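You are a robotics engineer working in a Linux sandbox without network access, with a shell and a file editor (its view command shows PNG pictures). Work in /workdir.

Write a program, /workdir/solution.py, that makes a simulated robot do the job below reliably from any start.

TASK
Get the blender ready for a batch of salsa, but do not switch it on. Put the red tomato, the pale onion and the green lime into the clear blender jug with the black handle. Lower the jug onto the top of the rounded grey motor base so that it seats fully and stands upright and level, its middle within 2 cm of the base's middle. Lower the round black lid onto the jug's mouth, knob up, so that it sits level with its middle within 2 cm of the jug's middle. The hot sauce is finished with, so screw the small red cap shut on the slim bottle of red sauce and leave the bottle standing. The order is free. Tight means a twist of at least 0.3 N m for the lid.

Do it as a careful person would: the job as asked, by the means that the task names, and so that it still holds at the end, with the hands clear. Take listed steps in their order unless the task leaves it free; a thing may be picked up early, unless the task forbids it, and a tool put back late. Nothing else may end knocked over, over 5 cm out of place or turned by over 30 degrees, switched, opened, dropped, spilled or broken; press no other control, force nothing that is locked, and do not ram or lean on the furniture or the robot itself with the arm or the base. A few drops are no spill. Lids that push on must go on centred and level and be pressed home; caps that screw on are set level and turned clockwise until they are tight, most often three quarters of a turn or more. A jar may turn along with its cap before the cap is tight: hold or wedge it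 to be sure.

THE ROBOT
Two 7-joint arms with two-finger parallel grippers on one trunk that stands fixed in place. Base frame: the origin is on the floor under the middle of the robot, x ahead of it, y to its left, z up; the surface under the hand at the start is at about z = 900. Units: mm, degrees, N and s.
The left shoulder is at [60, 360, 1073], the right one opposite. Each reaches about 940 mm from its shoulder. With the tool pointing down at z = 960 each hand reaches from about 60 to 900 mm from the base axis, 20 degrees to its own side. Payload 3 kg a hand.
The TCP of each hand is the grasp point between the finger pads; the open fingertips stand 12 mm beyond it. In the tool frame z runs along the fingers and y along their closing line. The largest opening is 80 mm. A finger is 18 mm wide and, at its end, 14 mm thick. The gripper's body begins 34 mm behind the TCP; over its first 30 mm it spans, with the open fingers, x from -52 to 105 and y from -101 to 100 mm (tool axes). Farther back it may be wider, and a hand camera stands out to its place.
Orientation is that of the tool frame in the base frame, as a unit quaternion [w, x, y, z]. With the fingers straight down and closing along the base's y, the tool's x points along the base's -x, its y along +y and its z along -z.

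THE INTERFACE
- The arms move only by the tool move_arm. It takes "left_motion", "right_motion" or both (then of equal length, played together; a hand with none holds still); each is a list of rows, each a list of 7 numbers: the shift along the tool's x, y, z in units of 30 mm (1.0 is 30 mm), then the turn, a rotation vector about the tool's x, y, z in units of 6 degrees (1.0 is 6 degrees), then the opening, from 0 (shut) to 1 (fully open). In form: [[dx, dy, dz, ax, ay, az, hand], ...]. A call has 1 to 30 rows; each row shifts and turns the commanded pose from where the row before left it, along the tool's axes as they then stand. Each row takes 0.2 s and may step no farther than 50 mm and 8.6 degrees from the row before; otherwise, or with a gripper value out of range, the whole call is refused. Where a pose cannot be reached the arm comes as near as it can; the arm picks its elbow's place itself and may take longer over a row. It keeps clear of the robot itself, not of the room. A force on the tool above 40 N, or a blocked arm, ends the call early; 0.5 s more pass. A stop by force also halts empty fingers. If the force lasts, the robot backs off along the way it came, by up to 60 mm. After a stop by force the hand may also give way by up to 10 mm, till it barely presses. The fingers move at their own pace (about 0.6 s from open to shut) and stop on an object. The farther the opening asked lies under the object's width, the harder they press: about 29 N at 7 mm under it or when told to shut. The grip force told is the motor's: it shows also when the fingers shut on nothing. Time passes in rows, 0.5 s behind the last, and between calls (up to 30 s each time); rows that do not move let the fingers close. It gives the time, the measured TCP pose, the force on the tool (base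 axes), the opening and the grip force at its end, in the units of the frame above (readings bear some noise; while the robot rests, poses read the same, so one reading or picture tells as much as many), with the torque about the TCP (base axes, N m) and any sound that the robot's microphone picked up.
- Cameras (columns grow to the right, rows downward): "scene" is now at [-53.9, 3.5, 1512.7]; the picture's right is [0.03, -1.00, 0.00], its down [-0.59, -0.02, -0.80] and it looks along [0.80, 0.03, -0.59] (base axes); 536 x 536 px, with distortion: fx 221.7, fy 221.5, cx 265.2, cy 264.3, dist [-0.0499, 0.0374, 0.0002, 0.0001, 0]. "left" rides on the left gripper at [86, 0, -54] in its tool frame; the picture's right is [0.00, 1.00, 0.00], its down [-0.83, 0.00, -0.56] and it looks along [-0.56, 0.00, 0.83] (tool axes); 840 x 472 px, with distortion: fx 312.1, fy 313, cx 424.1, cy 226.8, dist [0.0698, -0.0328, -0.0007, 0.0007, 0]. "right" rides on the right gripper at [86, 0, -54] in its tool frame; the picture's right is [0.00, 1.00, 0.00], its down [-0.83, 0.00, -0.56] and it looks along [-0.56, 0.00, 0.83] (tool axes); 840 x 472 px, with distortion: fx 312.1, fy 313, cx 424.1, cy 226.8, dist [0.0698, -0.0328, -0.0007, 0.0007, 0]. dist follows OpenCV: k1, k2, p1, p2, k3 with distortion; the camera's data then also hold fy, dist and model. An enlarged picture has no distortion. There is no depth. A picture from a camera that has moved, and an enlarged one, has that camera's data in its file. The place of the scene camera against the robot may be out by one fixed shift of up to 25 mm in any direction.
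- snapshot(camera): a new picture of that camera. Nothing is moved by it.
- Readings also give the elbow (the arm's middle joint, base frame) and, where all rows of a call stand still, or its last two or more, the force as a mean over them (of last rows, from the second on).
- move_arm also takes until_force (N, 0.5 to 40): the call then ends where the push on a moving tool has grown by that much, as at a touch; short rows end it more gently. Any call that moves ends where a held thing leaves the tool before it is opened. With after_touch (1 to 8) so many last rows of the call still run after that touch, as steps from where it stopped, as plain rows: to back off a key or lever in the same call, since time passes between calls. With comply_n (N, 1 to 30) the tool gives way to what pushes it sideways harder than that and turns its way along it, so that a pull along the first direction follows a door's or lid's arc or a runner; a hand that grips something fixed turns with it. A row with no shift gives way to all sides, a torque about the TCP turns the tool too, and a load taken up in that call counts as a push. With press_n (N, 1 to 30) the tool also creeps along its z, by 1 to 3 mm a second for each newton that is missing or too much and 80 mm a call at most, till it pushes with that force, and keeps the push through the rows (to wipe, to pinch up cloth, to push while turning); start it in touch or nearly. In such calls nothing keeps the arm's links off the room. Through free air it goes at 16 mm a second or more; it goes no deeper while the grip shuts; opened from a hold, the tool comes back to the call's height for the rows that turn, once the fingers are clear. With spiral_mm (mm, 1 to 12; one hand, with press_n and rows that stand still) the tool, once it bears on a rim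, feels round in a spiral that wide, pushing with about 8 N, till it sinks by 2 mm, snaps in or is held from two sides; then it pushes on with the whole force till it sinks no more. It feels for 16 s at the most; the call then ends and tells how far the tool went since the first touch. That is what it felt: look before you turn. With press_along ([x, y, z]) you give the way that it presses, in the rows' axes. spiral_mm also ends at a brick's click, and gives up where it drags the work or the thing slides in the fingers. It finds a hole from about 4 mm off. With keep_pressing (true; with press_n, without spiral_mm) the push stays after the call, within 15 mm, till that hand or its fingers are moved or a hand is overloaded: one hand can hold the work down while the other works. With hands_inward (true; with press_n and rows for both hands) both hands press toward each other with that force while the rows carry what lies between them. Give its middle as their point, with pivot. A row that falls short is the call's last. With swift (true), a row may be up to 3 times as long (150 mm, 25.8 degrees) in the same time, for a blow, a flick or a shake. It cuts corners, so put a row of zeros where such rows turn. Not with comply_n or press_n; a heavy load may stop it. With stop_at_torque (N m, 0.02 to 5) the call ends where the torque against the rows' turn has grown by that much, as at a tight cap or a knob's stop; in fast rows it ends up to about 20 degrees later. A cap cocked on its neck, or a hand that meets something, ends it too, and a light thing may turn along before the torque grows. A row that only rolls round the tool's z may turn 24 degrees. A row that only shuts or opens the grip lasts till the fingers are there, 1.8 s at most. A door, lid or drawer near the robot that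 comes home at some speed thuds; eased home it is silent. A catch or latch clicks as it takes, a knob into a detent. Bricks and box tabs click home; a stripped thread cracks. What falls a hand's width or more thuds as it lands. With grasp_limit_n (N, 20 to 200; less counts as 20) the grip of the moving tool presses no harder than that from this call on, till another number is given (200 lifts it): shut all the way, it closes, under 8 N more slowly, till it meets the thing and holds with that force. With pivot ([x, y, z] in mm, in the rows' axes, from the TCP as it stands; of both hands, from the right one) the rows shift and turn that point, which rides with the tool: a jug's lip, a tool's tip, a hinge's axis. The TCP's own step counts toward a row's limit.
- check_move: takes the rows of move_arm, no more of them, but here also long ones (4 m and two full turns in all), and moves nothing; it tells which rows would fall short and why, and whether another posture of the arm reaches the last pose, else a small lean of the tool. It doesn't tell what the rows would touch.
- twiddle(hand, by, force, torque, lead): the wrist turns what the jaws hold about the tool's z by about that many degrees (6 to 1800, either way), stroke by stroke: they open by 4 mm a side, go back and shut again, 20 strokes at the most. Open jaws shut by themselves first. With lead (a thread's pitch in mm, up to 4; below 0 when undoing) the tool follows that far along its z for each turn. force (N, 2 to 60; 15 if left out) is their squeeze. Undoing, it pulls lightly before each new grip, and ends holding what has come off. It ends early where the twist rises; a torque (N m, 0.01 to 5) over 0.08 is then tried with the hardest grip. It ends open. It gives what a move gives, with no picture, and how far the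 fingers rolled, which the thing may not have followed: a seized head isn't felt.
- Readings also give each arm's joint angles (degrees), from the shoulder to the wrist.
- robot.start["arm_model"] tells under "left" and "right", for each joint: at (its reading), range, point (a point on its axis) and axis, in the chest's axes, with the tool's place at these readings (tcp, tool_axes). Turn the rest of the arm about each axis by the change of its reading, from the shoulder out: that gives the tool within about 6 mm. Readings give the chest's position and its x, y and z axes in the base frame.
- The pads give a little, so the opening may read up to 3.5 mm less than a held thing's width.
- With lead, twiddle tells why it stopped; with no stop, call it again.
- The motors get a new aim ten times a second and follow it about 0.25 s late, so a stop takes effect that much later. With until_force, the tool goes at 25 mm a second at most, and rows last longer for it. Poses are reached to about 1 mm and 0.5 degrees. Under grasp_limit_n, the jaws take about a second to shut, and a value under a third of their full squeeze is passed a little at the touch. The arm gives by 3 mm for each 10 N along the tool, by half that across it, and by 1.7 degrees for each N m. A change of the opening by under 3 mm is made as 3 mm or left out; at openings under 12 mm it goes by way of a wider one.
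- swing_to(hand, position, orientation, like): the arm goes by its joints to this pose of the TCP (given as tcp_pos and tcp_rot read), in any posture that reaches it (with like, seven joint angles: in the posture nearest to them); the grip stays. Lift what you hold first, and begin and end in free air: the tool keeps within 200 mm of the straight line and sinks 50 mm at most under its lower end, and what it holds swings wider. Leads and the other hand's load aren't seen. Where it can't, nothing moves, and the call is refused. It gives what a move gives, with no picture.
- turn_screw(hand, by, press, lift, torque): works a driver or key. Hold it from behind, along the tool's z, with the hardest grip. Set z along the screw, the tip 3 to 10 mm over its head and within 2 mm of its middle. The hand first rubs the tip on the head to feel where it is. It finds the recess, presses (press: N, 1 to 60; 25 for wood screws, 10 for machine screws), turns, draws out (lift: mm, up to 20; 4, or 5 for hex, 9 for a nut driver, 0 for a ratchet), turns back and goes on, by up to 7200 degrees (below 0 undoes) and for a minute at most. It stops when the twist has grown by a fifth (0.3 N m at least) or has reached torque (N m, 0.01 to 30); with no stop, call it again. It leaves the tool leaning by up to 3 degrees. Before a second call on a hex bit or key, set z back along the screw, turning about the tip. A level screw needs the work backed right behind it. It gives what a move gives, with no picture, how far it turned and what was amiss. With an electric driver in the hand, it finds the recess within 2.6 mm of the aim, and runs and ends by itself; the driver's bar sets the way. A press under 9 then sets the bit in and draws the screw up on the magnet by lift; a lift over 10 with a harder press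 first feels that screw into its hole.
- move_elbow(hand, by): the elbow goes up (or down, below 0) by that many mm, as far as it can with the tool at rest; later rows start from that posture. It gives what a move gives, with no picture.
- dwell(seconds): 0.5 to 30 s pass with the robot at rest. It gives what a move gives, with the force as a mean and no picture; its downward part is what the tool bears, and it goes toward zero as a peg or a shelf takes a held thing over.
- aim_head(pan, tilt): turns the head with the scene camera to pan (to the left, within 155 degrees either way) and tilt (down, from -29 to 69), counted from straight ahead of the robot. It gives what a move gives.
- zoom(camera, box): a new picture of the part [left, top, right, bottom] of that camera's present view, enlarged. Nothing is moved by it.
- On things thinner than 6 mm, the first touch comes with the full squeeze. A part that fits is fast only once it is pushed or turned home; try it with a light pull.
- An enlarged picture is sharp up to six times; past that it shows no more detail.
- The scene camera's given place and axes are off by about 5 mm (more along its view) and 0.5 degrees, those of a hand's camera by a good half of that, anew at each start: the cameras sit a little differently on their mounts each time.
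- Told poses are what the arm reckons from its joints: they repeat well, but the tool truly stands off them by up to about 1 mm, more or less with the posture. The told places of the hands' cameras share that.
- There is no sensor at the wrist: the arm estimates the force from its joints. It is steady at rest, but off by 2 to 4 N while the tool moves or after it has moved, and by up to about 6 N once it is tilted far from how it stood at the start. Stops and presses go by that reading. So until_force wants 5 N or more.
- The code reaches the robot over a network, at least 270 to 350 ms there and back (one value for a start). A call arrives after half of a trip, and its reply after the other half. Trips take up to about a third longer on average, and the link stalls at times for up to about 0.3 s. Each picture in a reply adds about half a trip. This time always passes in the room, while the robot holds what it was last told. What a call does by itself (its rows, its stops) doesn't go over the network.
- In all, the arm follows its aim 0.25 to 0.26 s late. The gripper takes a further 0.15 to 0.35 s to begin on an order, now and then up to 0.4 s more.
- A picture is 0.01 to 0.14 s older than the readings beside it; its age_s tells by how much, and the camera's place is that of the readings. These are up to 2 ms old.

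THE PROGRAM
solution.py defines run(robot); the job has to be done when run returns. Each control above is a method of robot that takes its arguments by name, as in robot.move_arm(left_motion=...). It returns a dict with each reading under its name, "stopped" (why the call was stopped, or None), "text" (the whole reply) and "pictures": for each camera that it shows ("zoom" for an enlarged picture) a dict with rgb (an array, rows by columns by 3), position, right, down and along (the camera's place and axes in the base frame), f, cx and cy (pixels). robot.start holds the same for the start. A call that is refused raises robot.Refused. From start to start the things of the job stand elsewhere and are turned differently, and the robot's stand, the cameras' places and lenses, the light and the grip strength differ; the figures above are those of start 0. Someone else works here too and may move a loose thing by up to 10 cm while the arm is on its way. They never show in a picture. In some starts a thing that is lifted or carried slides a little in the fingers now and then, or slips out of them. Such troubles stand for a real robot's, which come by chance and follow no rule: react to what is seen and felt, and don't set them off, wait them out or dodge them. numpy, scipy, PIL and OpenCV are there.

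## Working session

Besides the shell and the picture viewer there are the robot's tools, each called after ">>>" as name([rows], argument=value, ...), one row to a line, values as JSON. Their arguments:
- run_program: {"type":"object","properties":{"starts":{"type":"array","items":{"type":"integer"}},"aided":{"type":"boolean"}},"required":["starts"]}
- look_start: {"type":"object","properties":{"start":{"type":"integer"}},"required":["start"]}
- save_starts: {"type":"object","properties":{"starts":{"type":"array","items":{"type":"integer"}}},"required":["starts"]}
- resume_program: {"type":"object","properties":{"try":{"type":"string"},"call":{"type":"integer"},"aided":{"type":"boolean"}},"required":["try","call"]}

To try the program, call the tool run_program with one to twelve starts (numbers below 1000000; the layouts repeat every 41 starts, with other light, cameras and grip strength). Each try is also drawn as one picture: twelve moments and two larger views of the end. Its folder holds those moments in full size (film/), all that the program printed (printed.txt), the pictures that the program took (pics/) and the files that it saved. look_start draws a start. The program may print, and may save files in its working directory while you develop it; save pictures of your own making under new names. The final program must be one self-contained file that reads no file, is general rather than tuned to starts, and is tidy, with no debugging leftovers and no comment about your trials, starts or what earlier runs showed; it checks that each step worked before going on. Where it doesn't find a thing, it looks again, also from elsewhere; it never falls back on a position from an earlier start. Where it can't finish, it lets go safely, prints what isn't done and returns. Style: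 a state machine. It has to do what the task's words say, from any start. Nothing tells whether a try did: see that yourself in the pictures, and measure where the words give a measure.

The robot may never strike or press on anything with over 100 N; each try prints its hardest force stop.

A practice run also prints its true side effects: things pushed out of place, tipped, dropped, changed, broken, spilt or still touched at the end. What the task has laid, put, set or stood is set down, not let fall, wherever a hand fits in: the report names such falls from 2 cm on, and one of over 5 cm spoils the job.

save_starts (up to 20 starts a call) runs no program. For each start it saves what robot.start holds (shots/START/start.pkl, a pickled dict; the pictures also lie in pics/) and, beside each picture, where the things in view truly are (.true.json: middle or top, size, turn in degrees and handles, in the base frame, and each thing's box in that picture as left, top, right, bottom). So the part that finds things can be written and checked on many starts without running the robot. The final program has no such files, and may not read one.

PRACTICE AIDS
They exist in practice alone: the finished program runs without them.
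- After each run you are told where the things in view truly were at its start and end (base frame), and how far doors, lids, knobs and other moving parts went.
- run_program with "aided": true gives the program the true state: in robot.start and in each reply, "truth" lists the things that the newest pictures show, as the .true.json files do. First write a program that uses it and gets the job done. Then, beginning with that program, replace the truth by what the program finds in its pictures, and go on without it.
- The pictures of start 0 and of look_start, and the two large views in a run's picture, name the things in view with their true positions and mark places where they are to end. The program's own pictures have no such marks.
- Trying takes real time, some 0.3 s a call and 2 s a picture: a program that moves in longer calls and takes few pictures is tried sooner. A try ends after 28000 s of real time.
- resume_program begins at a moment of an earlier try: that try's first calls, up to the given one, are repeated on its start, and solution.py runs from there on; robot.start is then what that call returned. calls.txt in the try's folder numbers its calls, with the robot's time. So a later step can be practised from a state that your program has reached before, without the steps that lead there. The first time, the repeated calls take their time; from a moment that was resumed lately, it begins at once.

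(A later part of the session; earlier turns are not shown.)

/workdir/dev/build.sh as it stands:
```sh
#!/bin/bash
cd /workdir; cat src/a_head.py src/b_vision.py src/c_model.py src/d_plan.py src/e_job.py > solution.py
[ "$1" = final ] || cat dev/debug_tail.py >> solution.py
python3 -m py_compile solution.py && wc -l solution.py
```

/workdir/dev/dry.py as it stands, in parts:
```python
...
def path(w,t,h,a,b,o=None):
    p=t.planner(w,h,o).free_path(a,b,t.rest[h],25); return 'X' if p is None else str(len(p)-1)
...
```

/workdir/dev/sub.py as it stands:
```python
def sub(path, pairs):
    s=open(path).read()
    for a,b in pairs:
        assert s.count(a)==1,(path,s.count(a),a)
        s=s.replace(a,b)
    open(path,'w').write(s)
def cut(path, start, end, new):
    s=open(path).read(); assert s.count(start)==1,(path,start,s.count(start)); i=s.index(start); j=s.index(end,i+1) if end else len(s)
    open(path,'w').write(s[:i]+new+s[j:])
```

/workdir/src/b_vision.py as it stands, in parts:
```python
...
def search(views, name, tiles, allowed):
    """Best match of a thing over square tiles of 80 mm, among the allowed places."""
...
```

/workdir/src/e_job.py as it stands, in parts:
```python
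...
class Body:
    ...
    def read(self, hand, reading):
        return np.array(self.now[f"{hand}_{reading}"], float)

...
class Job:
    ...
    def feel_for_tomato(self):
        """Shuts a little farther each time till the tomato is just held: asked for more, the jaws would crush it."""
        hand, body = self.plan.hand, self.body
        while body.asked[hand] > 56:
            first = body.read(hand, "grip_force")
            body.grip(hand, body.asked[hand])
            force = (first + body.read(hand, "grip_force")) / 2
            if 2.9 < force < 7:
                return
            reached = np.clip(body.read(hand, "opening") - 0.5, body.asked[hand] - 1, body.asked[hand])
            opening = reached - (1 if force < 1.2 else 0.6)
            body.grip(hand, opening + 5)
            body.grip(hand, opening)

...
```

>>> run_program(starts=[3017,3019,3020,3024,3026,2,6,24,31,40], aided=true)

```text
start 3017: the program ran to its end; ended at 89 s after 40 calls; force stops 0; side effects: none; picture: runs/063_start3017/film.png
truly, at the start (base frame, mm): tomato middle [325.0, -25.0, 925.0], turned 106.0 degrees; blender jug middle [724.0, 269.0, 1003.0], turned -90.0 degrees; onion middle [340.0, 180.0, 939.0], turned -90.0 degrees; lime middle [309.0, -122.0, 923.0], turned -134.0 degrees; blender middle [540.0, 72.0, 975.0], turned -77.0 degrees; blender lid middle [505.0, 268.0, 919.0], turned -177.0 degrees; hot sauce bottle middle [402.0, -126.0, 991.0], turned 53.0 degrees; microwave time dial middle [333.0, 511.0, 1057.0], turned to 0.0 degrees (shut 0.0, open 330.0); blender drive middle [540.0, 72.0, 1046.0], turned to -0.0 degrees (shut 0.0, open 180.0); blender speed dial middle [450.0, 51.0, 985.0], turned to 0.0 degrees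 (shut 0.0, open 120.0); microwave start button middle [342.0, 489.0, 949.0], slid to -0.0 (shut 0.0, open 2.0)
truly, at the end (base frame, mm): tomato middle [735.0, 302.0, 956.0], turned 90.0 degrees; blender jug middle [724.0, 269.0, 1003.0], turned -90.0 degrees; onion middle [340.0, 180.0, 939.0], turned -90.0 degrees; lime middle [309.0, -122.0, 923.0], turned -134.0 degrees; blender middle [540.0, 72.0, 975.0], turned -77.0 degrees; blender lid middle [505.0, 268.0, 919.0], turned -177.0 degrees; hot sauce bottle middle [402.0, -126.0, 991.0], turned 53.0 degrees; microwave time dial middle [333.0, 511.0, 1057.0], turned to 0.0 degrees (shut 0.0, open 330.0)
truly, parts that move: microwave time dial turns from 0 (shut) to 330 (open) degrees: 0 at the start, 0 to 0 on the way, 0 at the end; blender drive turns from 0 (shut) to 180 (open) degrees: -0 at the start, -0 to -0 on the way, -0 at the end; blender speed dial turns from 0 (shut) to 120 (open) degrees: 0 at the start, 0 to 0 on the way, 0 at the end; microwave start button slides from 0 (shut) to 2 (open) mm: -0 at the start, -0 to -0 on the way, -0 at the end; right steel cupboard sliding door slides from 0 (shut) to 440 (open) mm: 0 at the start, 0 to 0 on the way, 0 at the end
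63.6:58.3/17.9! 63.6:63.8/0.6 63.6:63.8/0.3 62.3:61.6/2.9! 62.3:61.6/2.8 62.3:61.6/2.2 60.7:61.5/2.9 60.7:61.5/3.5 60.7:61.5/3.5 60.7:61.5/3.5 60.7:61.5/3.4 60.7:61.5/3.6 60.7:61.5/3.8

start 3019: the program ran to its end; ended at 101 s after 42 calls; force stops 0; side effects: none; picture: runs/063_start3019/film.png
truly, at the start (base frame, mm): tomato middle [478.0, -226.0, 925.0], turned 6.0 degrees; blender jug middle [753.0, 193.0, 1003.0], turned -90.0 degrees; onion middle [605.0, 28.0, 939.0], turned 170.0 degrees; lime middle [505.0, -66.0, 923.0], turned -64.0 degrees; blender middle [779.0, -40.0, 975.0], turned 23.0 degrees; blender lid middle [516.0, 216.0, 919.0], turned 102.0 degrees; hot sauce bottle middle [623.0, -214.0, 991.0], turned -180.0 degrees; microwave time dial middle [483.0, 362.0, 1057.0], turned to 0.0 degrees (shut 0.0, open 330.0)
truly, at the end (base frame, mm): tomato middle [752.0, 238.0, 956.0], turned -103.0 degrees; blender jug middle [753.0, 193.0, 1003.0], turned -90.0 degrees; onion middle [605.0, 28.0, 939.0], turned 170.0 degrees; lime middle [505.0, -66.0, 923.0], turned -64.0 degrees; blender middle [779.0, -40.0, 975.0], turned 23.0 degrees; blender lid middle [516.0, 216.0, 919.0], turned 102.0 degrees; hot sauce bottle middle [623.0, -214.0, 991.0], turned -180.0 degrees; microwave time dial middle [483.0, 362.0, 1057.0], turned to 0.0 degrees (shut 0.0, open 330.0)
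truly, parts that move: microwave time dial turns from 0 (shut) to 330 (open) degrees: 0 at the start, 0 to 0 on the way, 0 at the end; blender drive turns from 0 (shut) to 180 (open) degrees: -0 at the start, -0 to -0 on the way, -0 at the end; microwave start button slides from 0 (shut) to 2 (open) mm: -0 at the start, -0 to -0 on the way, -0 at the end; microwave stop button slides from 0 (shut) to 2 (open) mm: -0 at the start, -0 to -0 on the way, -0 at the end; blender speed dial turns from 0 (shut) to 120 (open) degrees: 0 at the start, 0 to 0 on the way, 0 at the end; microwave turntable turns from 0 (shut) to 90 (open) degrees: 0 at the start, 0 to 0 on the way, 0 at the end; microwave door turns from 0 (shut) to 100 (open) degrees: 0 at the start, 0 to 0 on the way, 0 at the end
63.6:63.7/0.8 63.6:64.0/0.9 62.5:59.4/16.3! 62.5:62.9/2.1 62.5:62.9/1.9 61.8:58.9/16.8! 61.8:62.4/2.0 61.8:62.4/2.2 61.2:58.6/17.4! 61.2:58.3/16.9 61.2:60.2/21.7 59.6:60.8/4.4 59.6:60.8/4.6 59.6:60.8/4.9 59.6:60.8/4.7 59.6:60.8/4.4 59.6:60.8/5.2 59.6:60.8/4.4

start 3020: the program ran to its end; ended at 100 s after 41 calls; force stops 0; side effects: none; picture: runs/063_start3020/film.png
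truly, at the start (base frame, mm): tomato middle [508.0, -248.0, 925.0], turned 3.0 degrees; blender jug middle [727.0, 131.0, 1003.0], turned -90.0 degrees; onion middle [513.0, 38.0, 939.0], turned -137.0 degrees; lime middle [507.0, -127.0, 923.0], turned -178.0 degrees; blender middle [690.0, -114.0, 975.0], turned -83.0 degrees; blender lid middle [514.0, 223.0, 919.0], turned -25.0 degrees; hot sauce bottle middle [653.0, -264.0, 991.0], turned -75.0 degrees; microwave time dial middle [483.0, 362.0, 1057.0], turned to 0.0 degrees (shut 0.0, open 330.0); blender drive middle [690.0, -114.0, 1046.0], turned to -0.0 degrees (shut 0.0, open 180.0); microwave start button middle [492.0, 340.0, 949.0], slid to -0.0 (shut 0.0, open 2.0); blender speed dial middle [598.0, -126.0, 985.0], turned to 0.0 degrees (shut 0.0, open 120.0); microwave stop button middle [492.0, 384.0, 949.0], slid to -0.0 (shut 0.0, open 2.0)
truly, at the end (base frame, mm): tomato middle [726.0, 172.0, 956.0], turned 19.0 degrees; blender jug middle [727.0, 131.0, 1003.0], turned -90.0 degrees; onion middle [513.0, 38.0, 939.0], turned -137.0 degrees; lime middle [507.0, -127.0, 923.0], turned -178.0 degrees; blender middle [690.0, -114.0, 975.0], turned -83.0 degrees; blender lid middle [514.0, 223.0, 919.0], turned -25.0 degrees; hot sauce bottle middle [653.0, -264.0, 991.0], turned -75.0 degrees; microwave time dial middle [483.0, 362.0, 1057.0], turned to 0.0 degrees (shut 0.0, open 330.0)
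truly, parts that move: microwave time dial turns from 0 (shut) to 330 (open) degrees: 0 at the start, 0 to 0 on the way, 0 at the end; blender drive turns from 0 (shut) to 180 (open) degrees: -0 at the start, -0 to -0 on the way, -0 at the end; microwave start button slides from 0 (shut) to 2 (open) mm: -0 at the start, -0 to -0 on the way, -0 at the end; blender speed dial turns from 0 (shut) to 120 (open) degrees: 0 at the start, 0 to 0 on the way, 0 at the end; microwave stop button slides from 0 (shut) to 2 (open) mm: -0 at the start, -0 to -0 on the way, -0 at the end; microwave door turns from 0 (shut) to 100 (open) degrees: 0 at the start, 0 to 0 on the way, 0 at the end
63.6:63.8/0.1 63.6:63.8/0.0 62.3:62.3/1.7! 62.3:62.3/1.6 62.3:62.3/1.9 61.2:60.4/5.2! 61.2:60.8/5.6 61.2:60.8/5.3 61.2:60.4/5.0 61.2:60.4/5.4 61.2:60.4/4.5 61.2:60.4/4.8 61.2:60.4/5.4

start 3024: the program ran to its end; ended at 73 s after 28 calls; force stops 0; side effects: none; picture: runs/063_start3024/film.png
truly, at the start (base frame, mm): tomato middle [541.0, -239.0, 925.0], turned -180.0 degrees; blender jug middle [825.0, 81.0, 1003.0], turned -90.0 degrees; onion middle [436.0, 54.0, 939.0], turned 7.0 degrees; lime middle [593.0, 42.0, 923.0], turned -174.0 degrees; blender middle [620.0, -90.0, 975.0], turned -90.0 degrees; blender lid middle [441.0, 214.0, 919.0], turned -110.0 degrees; hot sauce bottle middle [398.0, -133.0, 991.0], turned 105.0 degrees; microwave time dial middle [433.0, 362.0, 1057.0], turned to 0.0 degrees (shut 0.0, open 330.0); blender drive middle [620.0, -90.0, 1046.0], turned to -0.0 degrees (shut 0.0, open 180.0); blender speed dial middle [527.0, -90.0, 985.0], turned to 0.0 degrees (shut 0.0, open 120.0)
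truly, at the end (base frame, mm): tomato middle [840.0, 126.0, 962.0], turned -52.0 degrees; blender jug middle [825.0, 81.0, 1003.0], turned -90.0 degrees; onion middle [436.0, 54.0, 939.0], turned 7.0 degrees; lime middle [593.0, 42.0, 923.0], turned -174.0 degrees; blender middle [620.0, -90.0, 975.0], turned -90.0 degrees; blender lid middle [441.0, 214.0, 919.0], turned -110.0 degrees; hot sauce bottle middle [398.0, -133.0, 991.0], turned 105.0 degrees; microwave time dial middle [433.0, 362.0, 1057.0], turned to 0.0 degrees (shut 0.0, open 330.0)
truly, parts that move: microwave time dial turns from 0 (shut) to 330 (open) degrees: 0 at the start, 0 to 0 on the way, 0 at the end; blender drive turns from 0 (shut) to 180 (open) degrees: -0 at the start, -0 to -0 on the way, -0 at the end; blender speed dial turns from 0 (shut) to 120 (open) degrees: 0 at the start, 0 to 0 on the way, 0 at the end
63.6:63.4/2.8! 63.6:63.4/2.9 63.6:63.4/3.2 63.6:63.4/2.9 63.6:63.4/2.5 63.6:63.4/3.4 63.6:63.4/2.2 63.6:63.4/2.3

start 3026: the program ran to its end; ended at 89 s after 32 calls; force stops 0; side effects: none; picture: runs/063_start3026/film.png
truly, at the start (base frame, mm): tomato middle [417.0, -304.0, 925.0], turned -89.0 degrees; blender jug middle [747.0, 144.0, 1003.0], turned -90.0 degrees; onion middle [467.0, -8.0, 939.0], turned -8.0 degrees; lime middle [653.0, -163.0, 923.0], turned -8.0 degrees; blender middle [794.0, -139.0, 975.0], turned 95.0 degrees; blender lid middle [455.0, 147.0, 919.0], turned -12.0 degrees; hot sauce bottle middle [566.0, -272.0, 991.0], turned 147.0 degrees; microwave time dial middle [433.0, 312.0, 1057.0], turned to 0.0 degrees (shut 0.0, open 330.0)
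truly, at the end (base frame, mm): tomato middle [757.0, 187.0, 955.0], turned -154.0 degrees; blender jug middle [747.0, 144.0, 1003.0], turned -90.0 degrees; onion middle [467.0, -8.0, 939.0], turned -8.0 degrees; lime middle [653.0, -163.0, 923.0], turned -8.0 degrees; blender middle [794.0, -139.0, 975.0], turned 95.0 degrees; blender lid middle [455.0, 147.0, 919.0], turned -12.0 degrees; hot sauce bottle middle [566.0, -272.0, 991.0], turned 147.0 degrees; microwave time dial middle [433.0, 312.0, 1057.0], turned to 0.0 degrees (shut 0.0, open 330.0); microwave door middle [458.0, 556.0, 1051.0], turned to 0.0 degrees (shut 0.0, open 100.0)
truly, parts that move: microwave time dial turns from 0 (shut) to 330 (open) degrees: 0 at the start, 0 to 0 on the way, 0 at the end; microwave door turns from 0 (shut) to 100 (open) degrees: 0 at the start, 0 to 0 on the way, 0 at the end; blender drive turns from 0 (shut) to 180 (open) degrees: -0 at the start, -0 to -0 on the way, -0 at the end; microwave start button slides from 0 (shut) to 2 (open) mm: -0 at the start, -0 to -0 on the way, -0 at the end; microwave stop button slides from 0 (shut) to 2 (open) mm: -0 at the start, -0 to -0 on the way, -0 at the end; microwave turntable turns from 0 (shut) to 90 (open) degrees: 0 at the start, 0 to 0 on the way, 0 at the end; blender speed dial turns from 0 (shut) to 120 (open) degrees: 0 at the start, 0 to 0 on the way, 0 at the end
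63.6:62.2/3.0 63.6:62.4/2.5 62.0:61.9/3.7! 62.0:61.9/3.6 62.0:61.9/3.7 62.0:61.9/3.4 62.0:61.9/3.4 62.0:61.9/3.6 62.0:61.9/3.0 62.0:61.9/3.5

start 2: the program ran to its end; ended at 69 s after 27 calls; force stops 0; side effects: none; picture: runs/063_start2/film.png
truly, at the start (base frame, mm): tomato middle [458.0, -250.0, 925.0], turned 164.0 degrees; blender jug middle [864.0, 96.0, 1003.0], turned -90.0 degrees; onion middle [455.0, 1.0, 939.0], turned -18.0 degrees; lime middle [464.0, -118.0, 923.0], turned -161.0 degrees; blender middle [643.0, -15.0, 975.0], turned -172.0 degrees; blender lid middle [690.0, 227.0, 919.0], turned 74.0 degrees; hot sauce bottle middle [656.0, -225.0, 991.0], turned 105.0 degrees; microwave time dial middle [483.0, 362.0, 1057.0], turned to 0.0 degrees (shut 0.0, open 330.0); blender drive middle [643.0, -15.0, 1046.0], turned to -2.2 degrees (shut 0.0, open 180.0)
truly, at the end (base frame, mm): tomato middle [884.0, 127.0, 957.0], turned 152.0 degrees; blender jug middle [864.0, 96.0, 1003.0], turned -90.0 degrees; onion middle [455.0, 1.0, 939.0], turned -18.0 degrees; lime middle [464.0, -118.0, 923.0], turned -161.0 degrees; blender middle [643.0, -15.0, 975.0], turned -172.0 degrees; blender lid middle [690.0, 227.0, 919.0], turned 74.0 degrees; hot sauce bottle middle [656.0, -225.0, 991.0], turned 105.0 degrees; microwave time dial middle [483.0, 362.0, 1057.0], turned to 0.0 degrees (shut 0.0, open 330.0)
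truly, parts that move: microwave time dial turns from 0 (shut) to 330 (open) degrees: 0 at the start, 0 to 0 on the way, 0 at the end; blender drive turns from 0 (shut) to 180 (open) degrees: -2.2 at the start, -2.2 to -2.2 on the way, -2.2 at the end; blender speed dial turns from 0 (shut) to 120 (open) degrees: 0 at the start, 0 to 0 on the way, 0 at the end; microwave start button slides from 0 (shut) to 2 (open) mm: -0 at the start, -0 to -0 on the way, -0 at the end; microwave stop button slides from 0 (shut) to 2 (open) mm: -0 at the start, -0 to -0 on the way, -0 at the end; microwave door turns from 0 (shut) to 100 (open) degrees: 0 at the start, 0 to 0 on the way, 0 at the end
63.6:61.9/2.7 63.6:61.9/3.3 63.6:61.9/3.1 63.6:61.9/2.9 63.6:61.9/3.2 63.6:61.9/3.1 63.6:61.9/3.2

start 6: the program ran to its end; ended at 84 s after 37 calls; force stops 0; side effects: none; picture: runs/063_start6/film.png
truly, at the start (base frame, mm): tomato middle [449.0, -232.0, 925.0], turned -123.0 degrees; blender jug middle [746.0, 134.0, 1003.0], turned -90.0 degrees; onion middle [522.0, -3.0, 939.0], turned -179.0 degrees; lime middle [566.0, -140.0, 923.0], turned 123.0 degrees; blender middle [754.0, -132.0, 975.0], turned -169.0 degrees; blender lid middle [460.0, 150.0, 919.0], turned 35.0 degrees; hot sauce bottle middle [557.0, -285.0, 991.0], turned 133.0 degrees; microwave time dial middle [433.0, 311.0, 1057.0], turned to 0.0 degrees (shut 0.0, open 330.0); microwave start button middle [442.0, 289.0, 949.0], slid to -0.0 (shut 0.0, open 2.0); blender drive middle [754.0, -132.0, 1046.0], turned to -0.0 degrees (shut 0.0, open 180.0); microwave stop button middle [442.0, 333.0, 949.0], slid to -0.0 (shut 0.0, open 2.0)
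truly, at the end (base frame, mm): tomato middle [758.0, 163.0, 957.0], turned 171.0 degrees; blender jug middle [746.0, 134.0, 1003.0], turned -90.0 degrees; onion middle [522.0, -3.0, 939.0], turned -179.0 degrees; lime middle [566.0, -140.0, 923.0], turned 123.0 degrees; blender middle [754.0, -132.0, 975.0], turned -169.0 degrees; blender lid middle [460.0, 150.0, 919.0], turned 35.0 degrees; hot sauce bottle middle [557.0, -285.0, 991.0], turned 133.0 degrees; microwave time dial middle [433.0, 311.0, 1057.0], turned to 0.0 degrees (shut 0.0, open 330.0); microwave door middle [458.0, 556.0, 1051.0], turned to 0.0 degrees (shut 0.0, open 100.0)
truly, parts that move: microwave time dial turns from 0 (shut) to 330 (open) degrees: 0 at the start, 0 to 0 on the way, 0 at the end; microwave start button slides from 0 (shut) to 2 (open) mm: -0 at the start, -0 to -0 on the way, -0 at the end; blender drive turns from 0 (shut) to 180 (open) degrees: -0 at the start, -0 to -0 on the way, -0 at the end; microwave stop button slides from 0 (shut) to 2 (open) mm: -0 at the start, -0 to -0 on the way, -0 at the end; microwave door turns from 0 (shut) to 100 (open) degrees: 0 at the start, 0 to 0 on the way, 0 at the end; blender speed dial turns from 0 (shut) to 120 (open) degrees: 0 at the start, 0 to 0 on the way, 0 at the end; microwave turntable turns from 0 (shut) to 90 (open) degrees: 0 at the start, 0 to 0 on the way, 0 at the end
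63.6:62.1/2.5 63.6:62.1/2.7 62.0:62.8/2.0 62.0:62.8/2.2 61.4:56.8/16.4! 61.4:61.4/0.0 61.4:61.4/0.1 59.9:59.1/3.6 59.9:59.1/2.8 59.9:58.9/2.9 59.9:58.9/2.5 59.9:58.9/3.0 59.9:58.9/2.9 59.9:58.9/2.5

start 24: the program ran to its end; ended at 78 s after 32 calls; force stops 0; side effects: none; picture: runs/063_start24/film.png
truly, at the start (base frame, mm): tomato middle [325.0, -25.0, 925.0], turned 106.0 degrees; blender jug middle [724.0, 269.0, 1003.0], turned -90.0 degrees; onion middle [340.0, 180.0, 939.0], turned -90.0 degrees; lime middle [309.0, -122.0, 923.0], turned -134.0 degrees; blender middle [540.0, 72.0, 975.0], turned -77.0 degrees; blender lid middle [505.0, 268.0, 919.0], turned -177.0 degrees; hot sauce bottle middle [402.0, -126.0, 991.0], turned 53.0 degrees; blender drive middle [540.0, 72.0, 1046.0], turned to -0.0 degrees (shut 0.0, open 180.0); blender speed dial middle [450.0, 51.0, 985.0], turned to 0.0 degrees (shut 0.0, open 120.0); microwave time dial middle [333.0, 512.0, 1057.0], turned to 0.0 degrees (shut 0.0, open 330.0); lid middle [600.0, -100.0, 909.0], turned -90.0 degrees
truly, at the end (base frame, mm): tomato middle [718.0, 308.0, 956.0], turned 82.0 degrees; blender jug middle [724.0, 269.0, 1003.0], turned -90.0 degrees; onion middle [340.0, 180.0, 939.0], turned -90.0 degrees; lime middle [309.0, -122.0, 923.0], turned -134.0 degrees; blender middle [540.0, 72.0, 975.0], turned -77.0 degrees; blender lid middle [505.0, 268.0, 919.0], turned -177.0 degrees; hot sauce bottle middle [402.0, -126.0, 991.0], turned 53.0 degrees; microwave time dial middle [333.0, 512.0, 1057.0], turned to 0.0 degrees (shut 0.0, open 330.0)
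truly, parts that move: blender drive turns from 0 (shut) to 180 (open) degrees: -0 at the start, -0 to -0 on the way, -0 at the end; blender speed dial turns from 0 (shut) to 120 (open) degrees: 0 at the start, 0 to 0 on the way, 0 at the end; microwave time dial turns from 0 (shut) to 330 (open) degrees: 0 at the start, 0 to 0 on the way, 0 at the end; right steel cupboard sliding door slides from 0 (shut) to 440 (open) mm: 0 at the start, 0 to 0 on the way, 0 at the end; microwave start button slides from 0 (shut) to 2 (open) mm: -0 at the start, -0 to -0 on the way, -0 at the end; microwave stop button slides from 0 (shut) to 2 (open) mm: -0 at the start, -0 to -0 on the way, -0 at the end; microwave door turns from 0 (shut) to 100 (open) degrees: 0 at the start, 0 to 0 on the way, 0 at the end
63.6:62.7/3.2 63.6:62.7/3.5 63.6:62.7/3.6 63.6:62.7/4.0 63.6:62.7/3.8 63.6:62.7/3.4 63.6:62.7/3.2 63.6:62.7/3.8

start 31: the program ran to its end; ended at 105 s after 39 calls; force stops 0; side effects: none; picture: runs/063_start31/film.png
truly, at the start (base frame, mm): tomato middle [541.0, -239.0, 925.0], turned -180.0 degrees; blender jug middle [825.0, 81.0, 1003.0], turned -90.0 degrees; onion middle [436.0, 54.0, 939.0], turned 7.0 degrees; lime middle [593.0, 42.0, 923.0], turned -174.0 degrees; blender middle [620.0, -90.0, 975.0], turned -90.0 degrees; blender lid middle [441.0, 214.0, 919.0], turned -110.0 degrees; hot sauce bottle middle [398.0, -133.0, 991.0], turned 105.0 degrees; blender drive middle [620.0, -90.0, 1046.0], turned to -0.0 degrees (shut 0.0, open 180.0); blender speed dial middle [527.0, -90.0, 985.0], turned to 0.0 degrees (shut 0.0, open 120.0); microwave time dial middle [433.0, 362.0, 1057.0], turned to 0.0 degrees (shut 0.0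, open 330.0)
truly, at the end (base frame, mm): tomato middle [830.0, 84.0, 961.0], turned -81.0 degrees; blender jug middle [825.0, 81.0, 1003.0], turned -90.0 degrees; onion middle [436.0, 54.0, 939.0], turned 7.0 degrees; lime middle [593.0, 42.0, 923.0], turned -174.0 degrees; blender middle [620.0, -90.0, 975.0], turned -90.0 degrees; blender lid middle [441.0, 214.0, 919.0], turned -110.0 degrees; hot sauce bottle middle [398.0, -133.0, 991.0], turned 105.0 degrees; microwave time dial middle [433.0, 362.0, 1057.0], turned to 0.0 degrees (shut 0.0, open 330.0)
truly, parts that move: blender drive turns from 0 (shut) to 180 (open) degrees: -0 at the start, -0 to -0 on the way, -0 at the end; blender speed dial turns from 0 (shut) to 120 (open) degrees: 0 at the start, 0 to 0 on the way, 0 at the end; microwave time dial turns from 0 (shut) to 330 (open) degrees: 0 at the start, 0 to 0 on the way, 0 at the end
63.6:64.2/0.8 63.6:64.0/0.7 62.5:63.2/1.7 62.5:63.2/1.9 61.9:58.8/17.4! 61.9:59.2/17.4 61.9:62.8/2.2 61.3:62.0/3.7 61.3:62.0/3.0 61.3:62.0/3.1 61.3:62.0/3.4 61.3:62.0/3.3 61.3:62.0/3.4 61.3:62.0/3.0

start 40: the program ran to its end; ended at 121 s after 54 calls; force stops 0; side effects: none; picture: runs/063_start40/film.png
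truly, at the start (base frame, mm): tomato middle [481.0, -210.0, 925.0], turned 44.0 degrees; blender jug middle [660.0, 241.0, 1003.0], turned -90.0 degrees; onion middle [490.0, 80.0, 939.0], turned -90.0 degrees; lime middle [488.0, -71.0, 923.0], turned 13.0 degrees; blender middle [638.0, -37.0, 975.0], turned -80.0 degrees; blender lid middle [496.0, 204.0, 919.0], turned -180.0 degrees; hot sauce bottle middle [624.0, -222.0, 991.0], turned -33.0 degrees; blender drive middle [638.0, -37.0, 1046.0], turned to -0.0 degrees (shut 0.0, open 180.0); microwave time dial middle [483.0, 412.0, 1057.0], turned to 0.0 degrees (shut 0.0, open 330.0); blender speed dial middle [547.0, -53.0, 985.0], turned to 0.0 degrees (shut 0.0, open 120.0)
truly, at the end (base frame, mm): tomato middle [658.0, 271.0, 958.0], turned 141.0 degrees; blender jug middle [660.0, 241.0, 1003.0], turned -90.0 degrees; onion middle [490.0, 80.0, 939.0], turned -90.0 degrees; lime middle [488.0, -71.0, 923.0], turned 13.0 degrees; blender middle [638.0, -37.0, 975.0], turned -80.0 degrees; blender lid middle [496.0, 204.0, 919.0], turned -180.0 degrees; hot sauce bottle middle [624.0, -222.0, 991.0], turned -33.0 degrees; microwave time dial middle [483.0, 412.0, 1057.0], turned to 0.0 degrees (shut 0.0, open 330.0)
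truly, parts that move: blender drive turns from 0 (shut) to 180 (open) degrees: -0 at the start, -0 to -0 on the way, -0 at the end; microwave time dial turns from 0 (shut) to 330 (open) degrees: 0 at the start, 0 to 0 on the way, 0 at the end; blender speed dial turns from 0 (shut) to 120 (open) degrees: 0 at the start, 0 to 0 on the way, 0 at the end; microwave start button slides from 0 (shut) to 2 (open) mm: -0 at the start, -0 to -0 on the way, -0 at the end; microwave stop button slides from 0 (shut) to 2 (open) mm: -0 at the start, -0 to -0 on the way, -0 at the end; microwave door turns from 0 (shut) to 100 (open) degrees: 0 at the start, 0 to 0 on the way, 0 at the end; microwave turntable turns from 0 (shut) to 90 (open) degrees: 0 at the start, 0 to 0 on the way, 0 at the end
63.6:63.4/0.6 63.6:63.7/1.3 62.2:59.7/17.5! 62.2:58.4/14.0 62.2:62.4/1.1 61.3:62.0/1.4 61.3:62.0/1.9 60.7:60.1/20.8! 60.7:61.4/1.1 60.7:61.4/2.1 60.1:61.1/1.7 60.1:61.1/1.7 59.5:56.8/16.4! 59.5:60.1/2.1 59.5:60.1/2.3 58.9:60.1/1.8 58.9:60.1/2.2 63.3:63.0/0.1 58.3:59.4/3.4 58.3:59.4/3.4 58.3:59.4/3.5 58.3:59.4/3.3 58.3:59.4/4.0 58.3:59.4/3.5 58.3:59.4/3.9
```

```bash
cd /workdir && cat > dev/tom2.py <<'EOF'
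import sys,re
for d in sys.argv[1:]:
    L=open(f'/workdir/runs/{d}/log.txt').read().split('\n'); on=False; out=[]; last=None
    for l in L:
        t=l.split()
        if len(t)==3 and t[2]=='GRASP': on=True; last=float(t[1]); continue
        if len(t)==3 and t[2]=='CARRY': on=False
        m=re.search(r'op ([\d.]+) gf ([-\d.]+)',l)
        if on and m:
            r=re.search(r'stopped in row (\d)',l)
            out.append(f"{m[1]}/{m[2]}{'!'+r[1] if r else ''}({float(t[1])-last:.1f})"); last=float(t[1])
    print(d,' '.join(out))
EOF
python3 dev/tom2.py 063_start40 063_start3019 063_start6 061_start3023 061_start3018 063_start3020 063_start2
```

```text
063_start40 63.4/0.6(2.9) 63.7/1.3(1.3) 67.7/0.1(1.3) 59.7/17.5!2(1.9) 58.4/14.0(2.0) 62.4/1.1(1.3) 66.7/0.2(1.8) 62.0/1.4(1.7) 62.0/1.9(1.3) 66.3/0.1(1.3) 60.1/20.8!2(1.9) 61.4/1.1(1.3) 61.4/2.1(1.3) 65.3/0.1(1.3) 61.1/1.7(2.3) 61.1/1.7(1.4) 64.0/0.0(1.3) 56.8/16.4!2(2.1) 60.1/2.1(1.3) 60.1/2.3(1.3) 64.0/0.1(1.2) 60.1/1.8(1.7) 60.1/2.2(1.2) 63.0/0.1(1.8) 59.4/3.4(1.7) 59.4/3.4(1.3)
063_start3019 63.7/0.8(2.6) 64.0/0.9(1.4) 67.8/0.1(1.2) 59.4/16.3!2(1.5) 62.9/2.1(1.8) 62.9/1.9(1.2) 67.0/0.0(1.2) 58.9/16.8!2(1.8) 62.4/2.0(1.7) 62.4/2.2(1.1) 66.4/0.0(1.7) 58.6/17.4!2(1.6) 58.3/16.9(1.2) 60.2/21.7(1.9) 64.3/0.0(1.4) 60.8/4.4(2.1) 60.8/4.6(1.2)
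063_start6 62.1/2.5(1.9) 62.1/2.7(1.3) 67.2/0.1(1.5) 62.8/2.0(1.6) 62.8/2.2(1.2) 66.7/0.1(1.8) 56.8/16.4!2(1.6) 61.4/0.0(1.3) 61.4/0.1(1.2) 65.3/0.0(1.2) 59.1/3.6(1.7) 59.1/2.8(1.3)
061_start3023 64.1/0.7(2.9) 64.1/0.1(2.1) 68.0/0.1(1.7) 62.3/3.1!2(1.7) 62.3/3.9(1.2) 62.3/3.6(1.4) 66.2/0.1(1.4) 62.3/3.1(1.6) 62.3/2.9(1.2) 65.5/0.1(1.8) 61.9/4.6(1.4) 61.9/4.7(1.3) 64.8/0.0(1.3) 60.8/6.4(1.7) 60.8/6.4(1.3) 64.1/1.2(1.8) 60.5/7.2(1.9) 60.5/7.0(1.2) 63.4/2.1(1.8) 59.8/10.2(2.1) 59.8/9.8(1.3)
061_start3018 62.4/3.2(2.0) 62.4/2.5(1.3) 67.5/0.2(1.6) 63.0/2.0(1.4) 63.0/2.2(1.2) 66.9/0.1(1.2) 62.2/3.0(1.5) 62.2/2.7(1.2) 65.2/0.0(1.2) 61.6/4.4(1.6) 61.6/3.6(1.3) 64.7/0.1(1.2) 61.3/5.1(1.9) 61.3/4.9(1.2)
063_start3020 63.8/0.1(2.1) 63.8/0.0(1.2) 66.9/0.1(1.4) 62.3/1.7!2(1.8) 62.3/1.6(1.3) 62.3/1.9(1.3) 66.5/0.1(1.7) 60.4/5.2!2(1.6) 60.8/5.6(1.3) 60.8/5.3(1.3)
063_start2 61.9/2.7(2.5) 61.9/3.3(1.3)
```

```bash
cd /workdir && python3 - <<'EOF'
import sys; sys.path.insert(0,'dev')
from sub import sub
sub('src/e_job.py',[("""            if 2.9 < force < 7:
                return
""","""            enough = np.interp(body.asked[hand], (60, 62), (2.2, 2.8))
            if enough < force < 7:
                return
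"""),("""        \"\"\"Shuts a little farther each time till the tomato is just held: asked for more, the jaws would crush it.\"\"\"
""","""        \"\"\"Shuts a little farther each time till the tomato is just held; the more it has yielded, the less is asked.\"\"\"
""")])
EOF
dev/build.sh final && cp solution.py dev/final_v3.py && diff dev/final_v2.py dev/final_v3.py
```

```text
1664 solution.py
1572c1572
<         """Shuts a little farther each time till the tomato is just held: asked for more, the jaws would crush it."""
---
>         """Shuts a little farther each time till the tomato is just held; the more it has yielded, the less is asked."""
1578c1578,1579
<             if 2.4 < force < 7:
---
>             enough = np.interp(body.asked[hand], (60, 62), (2.2, 2.8))
>             if enough < force < 7:
1580c1581,1582
<             opening = body.asked[hand] - (1 if force < 1.2 else 0.6)
---
>             reached = np.clip(body.read(hand, "opening") - 0.5, body.asked[hand] - 1, body.asked[hand])
>             opening = reached - (1 if force < 1.2 else 0.6)
```

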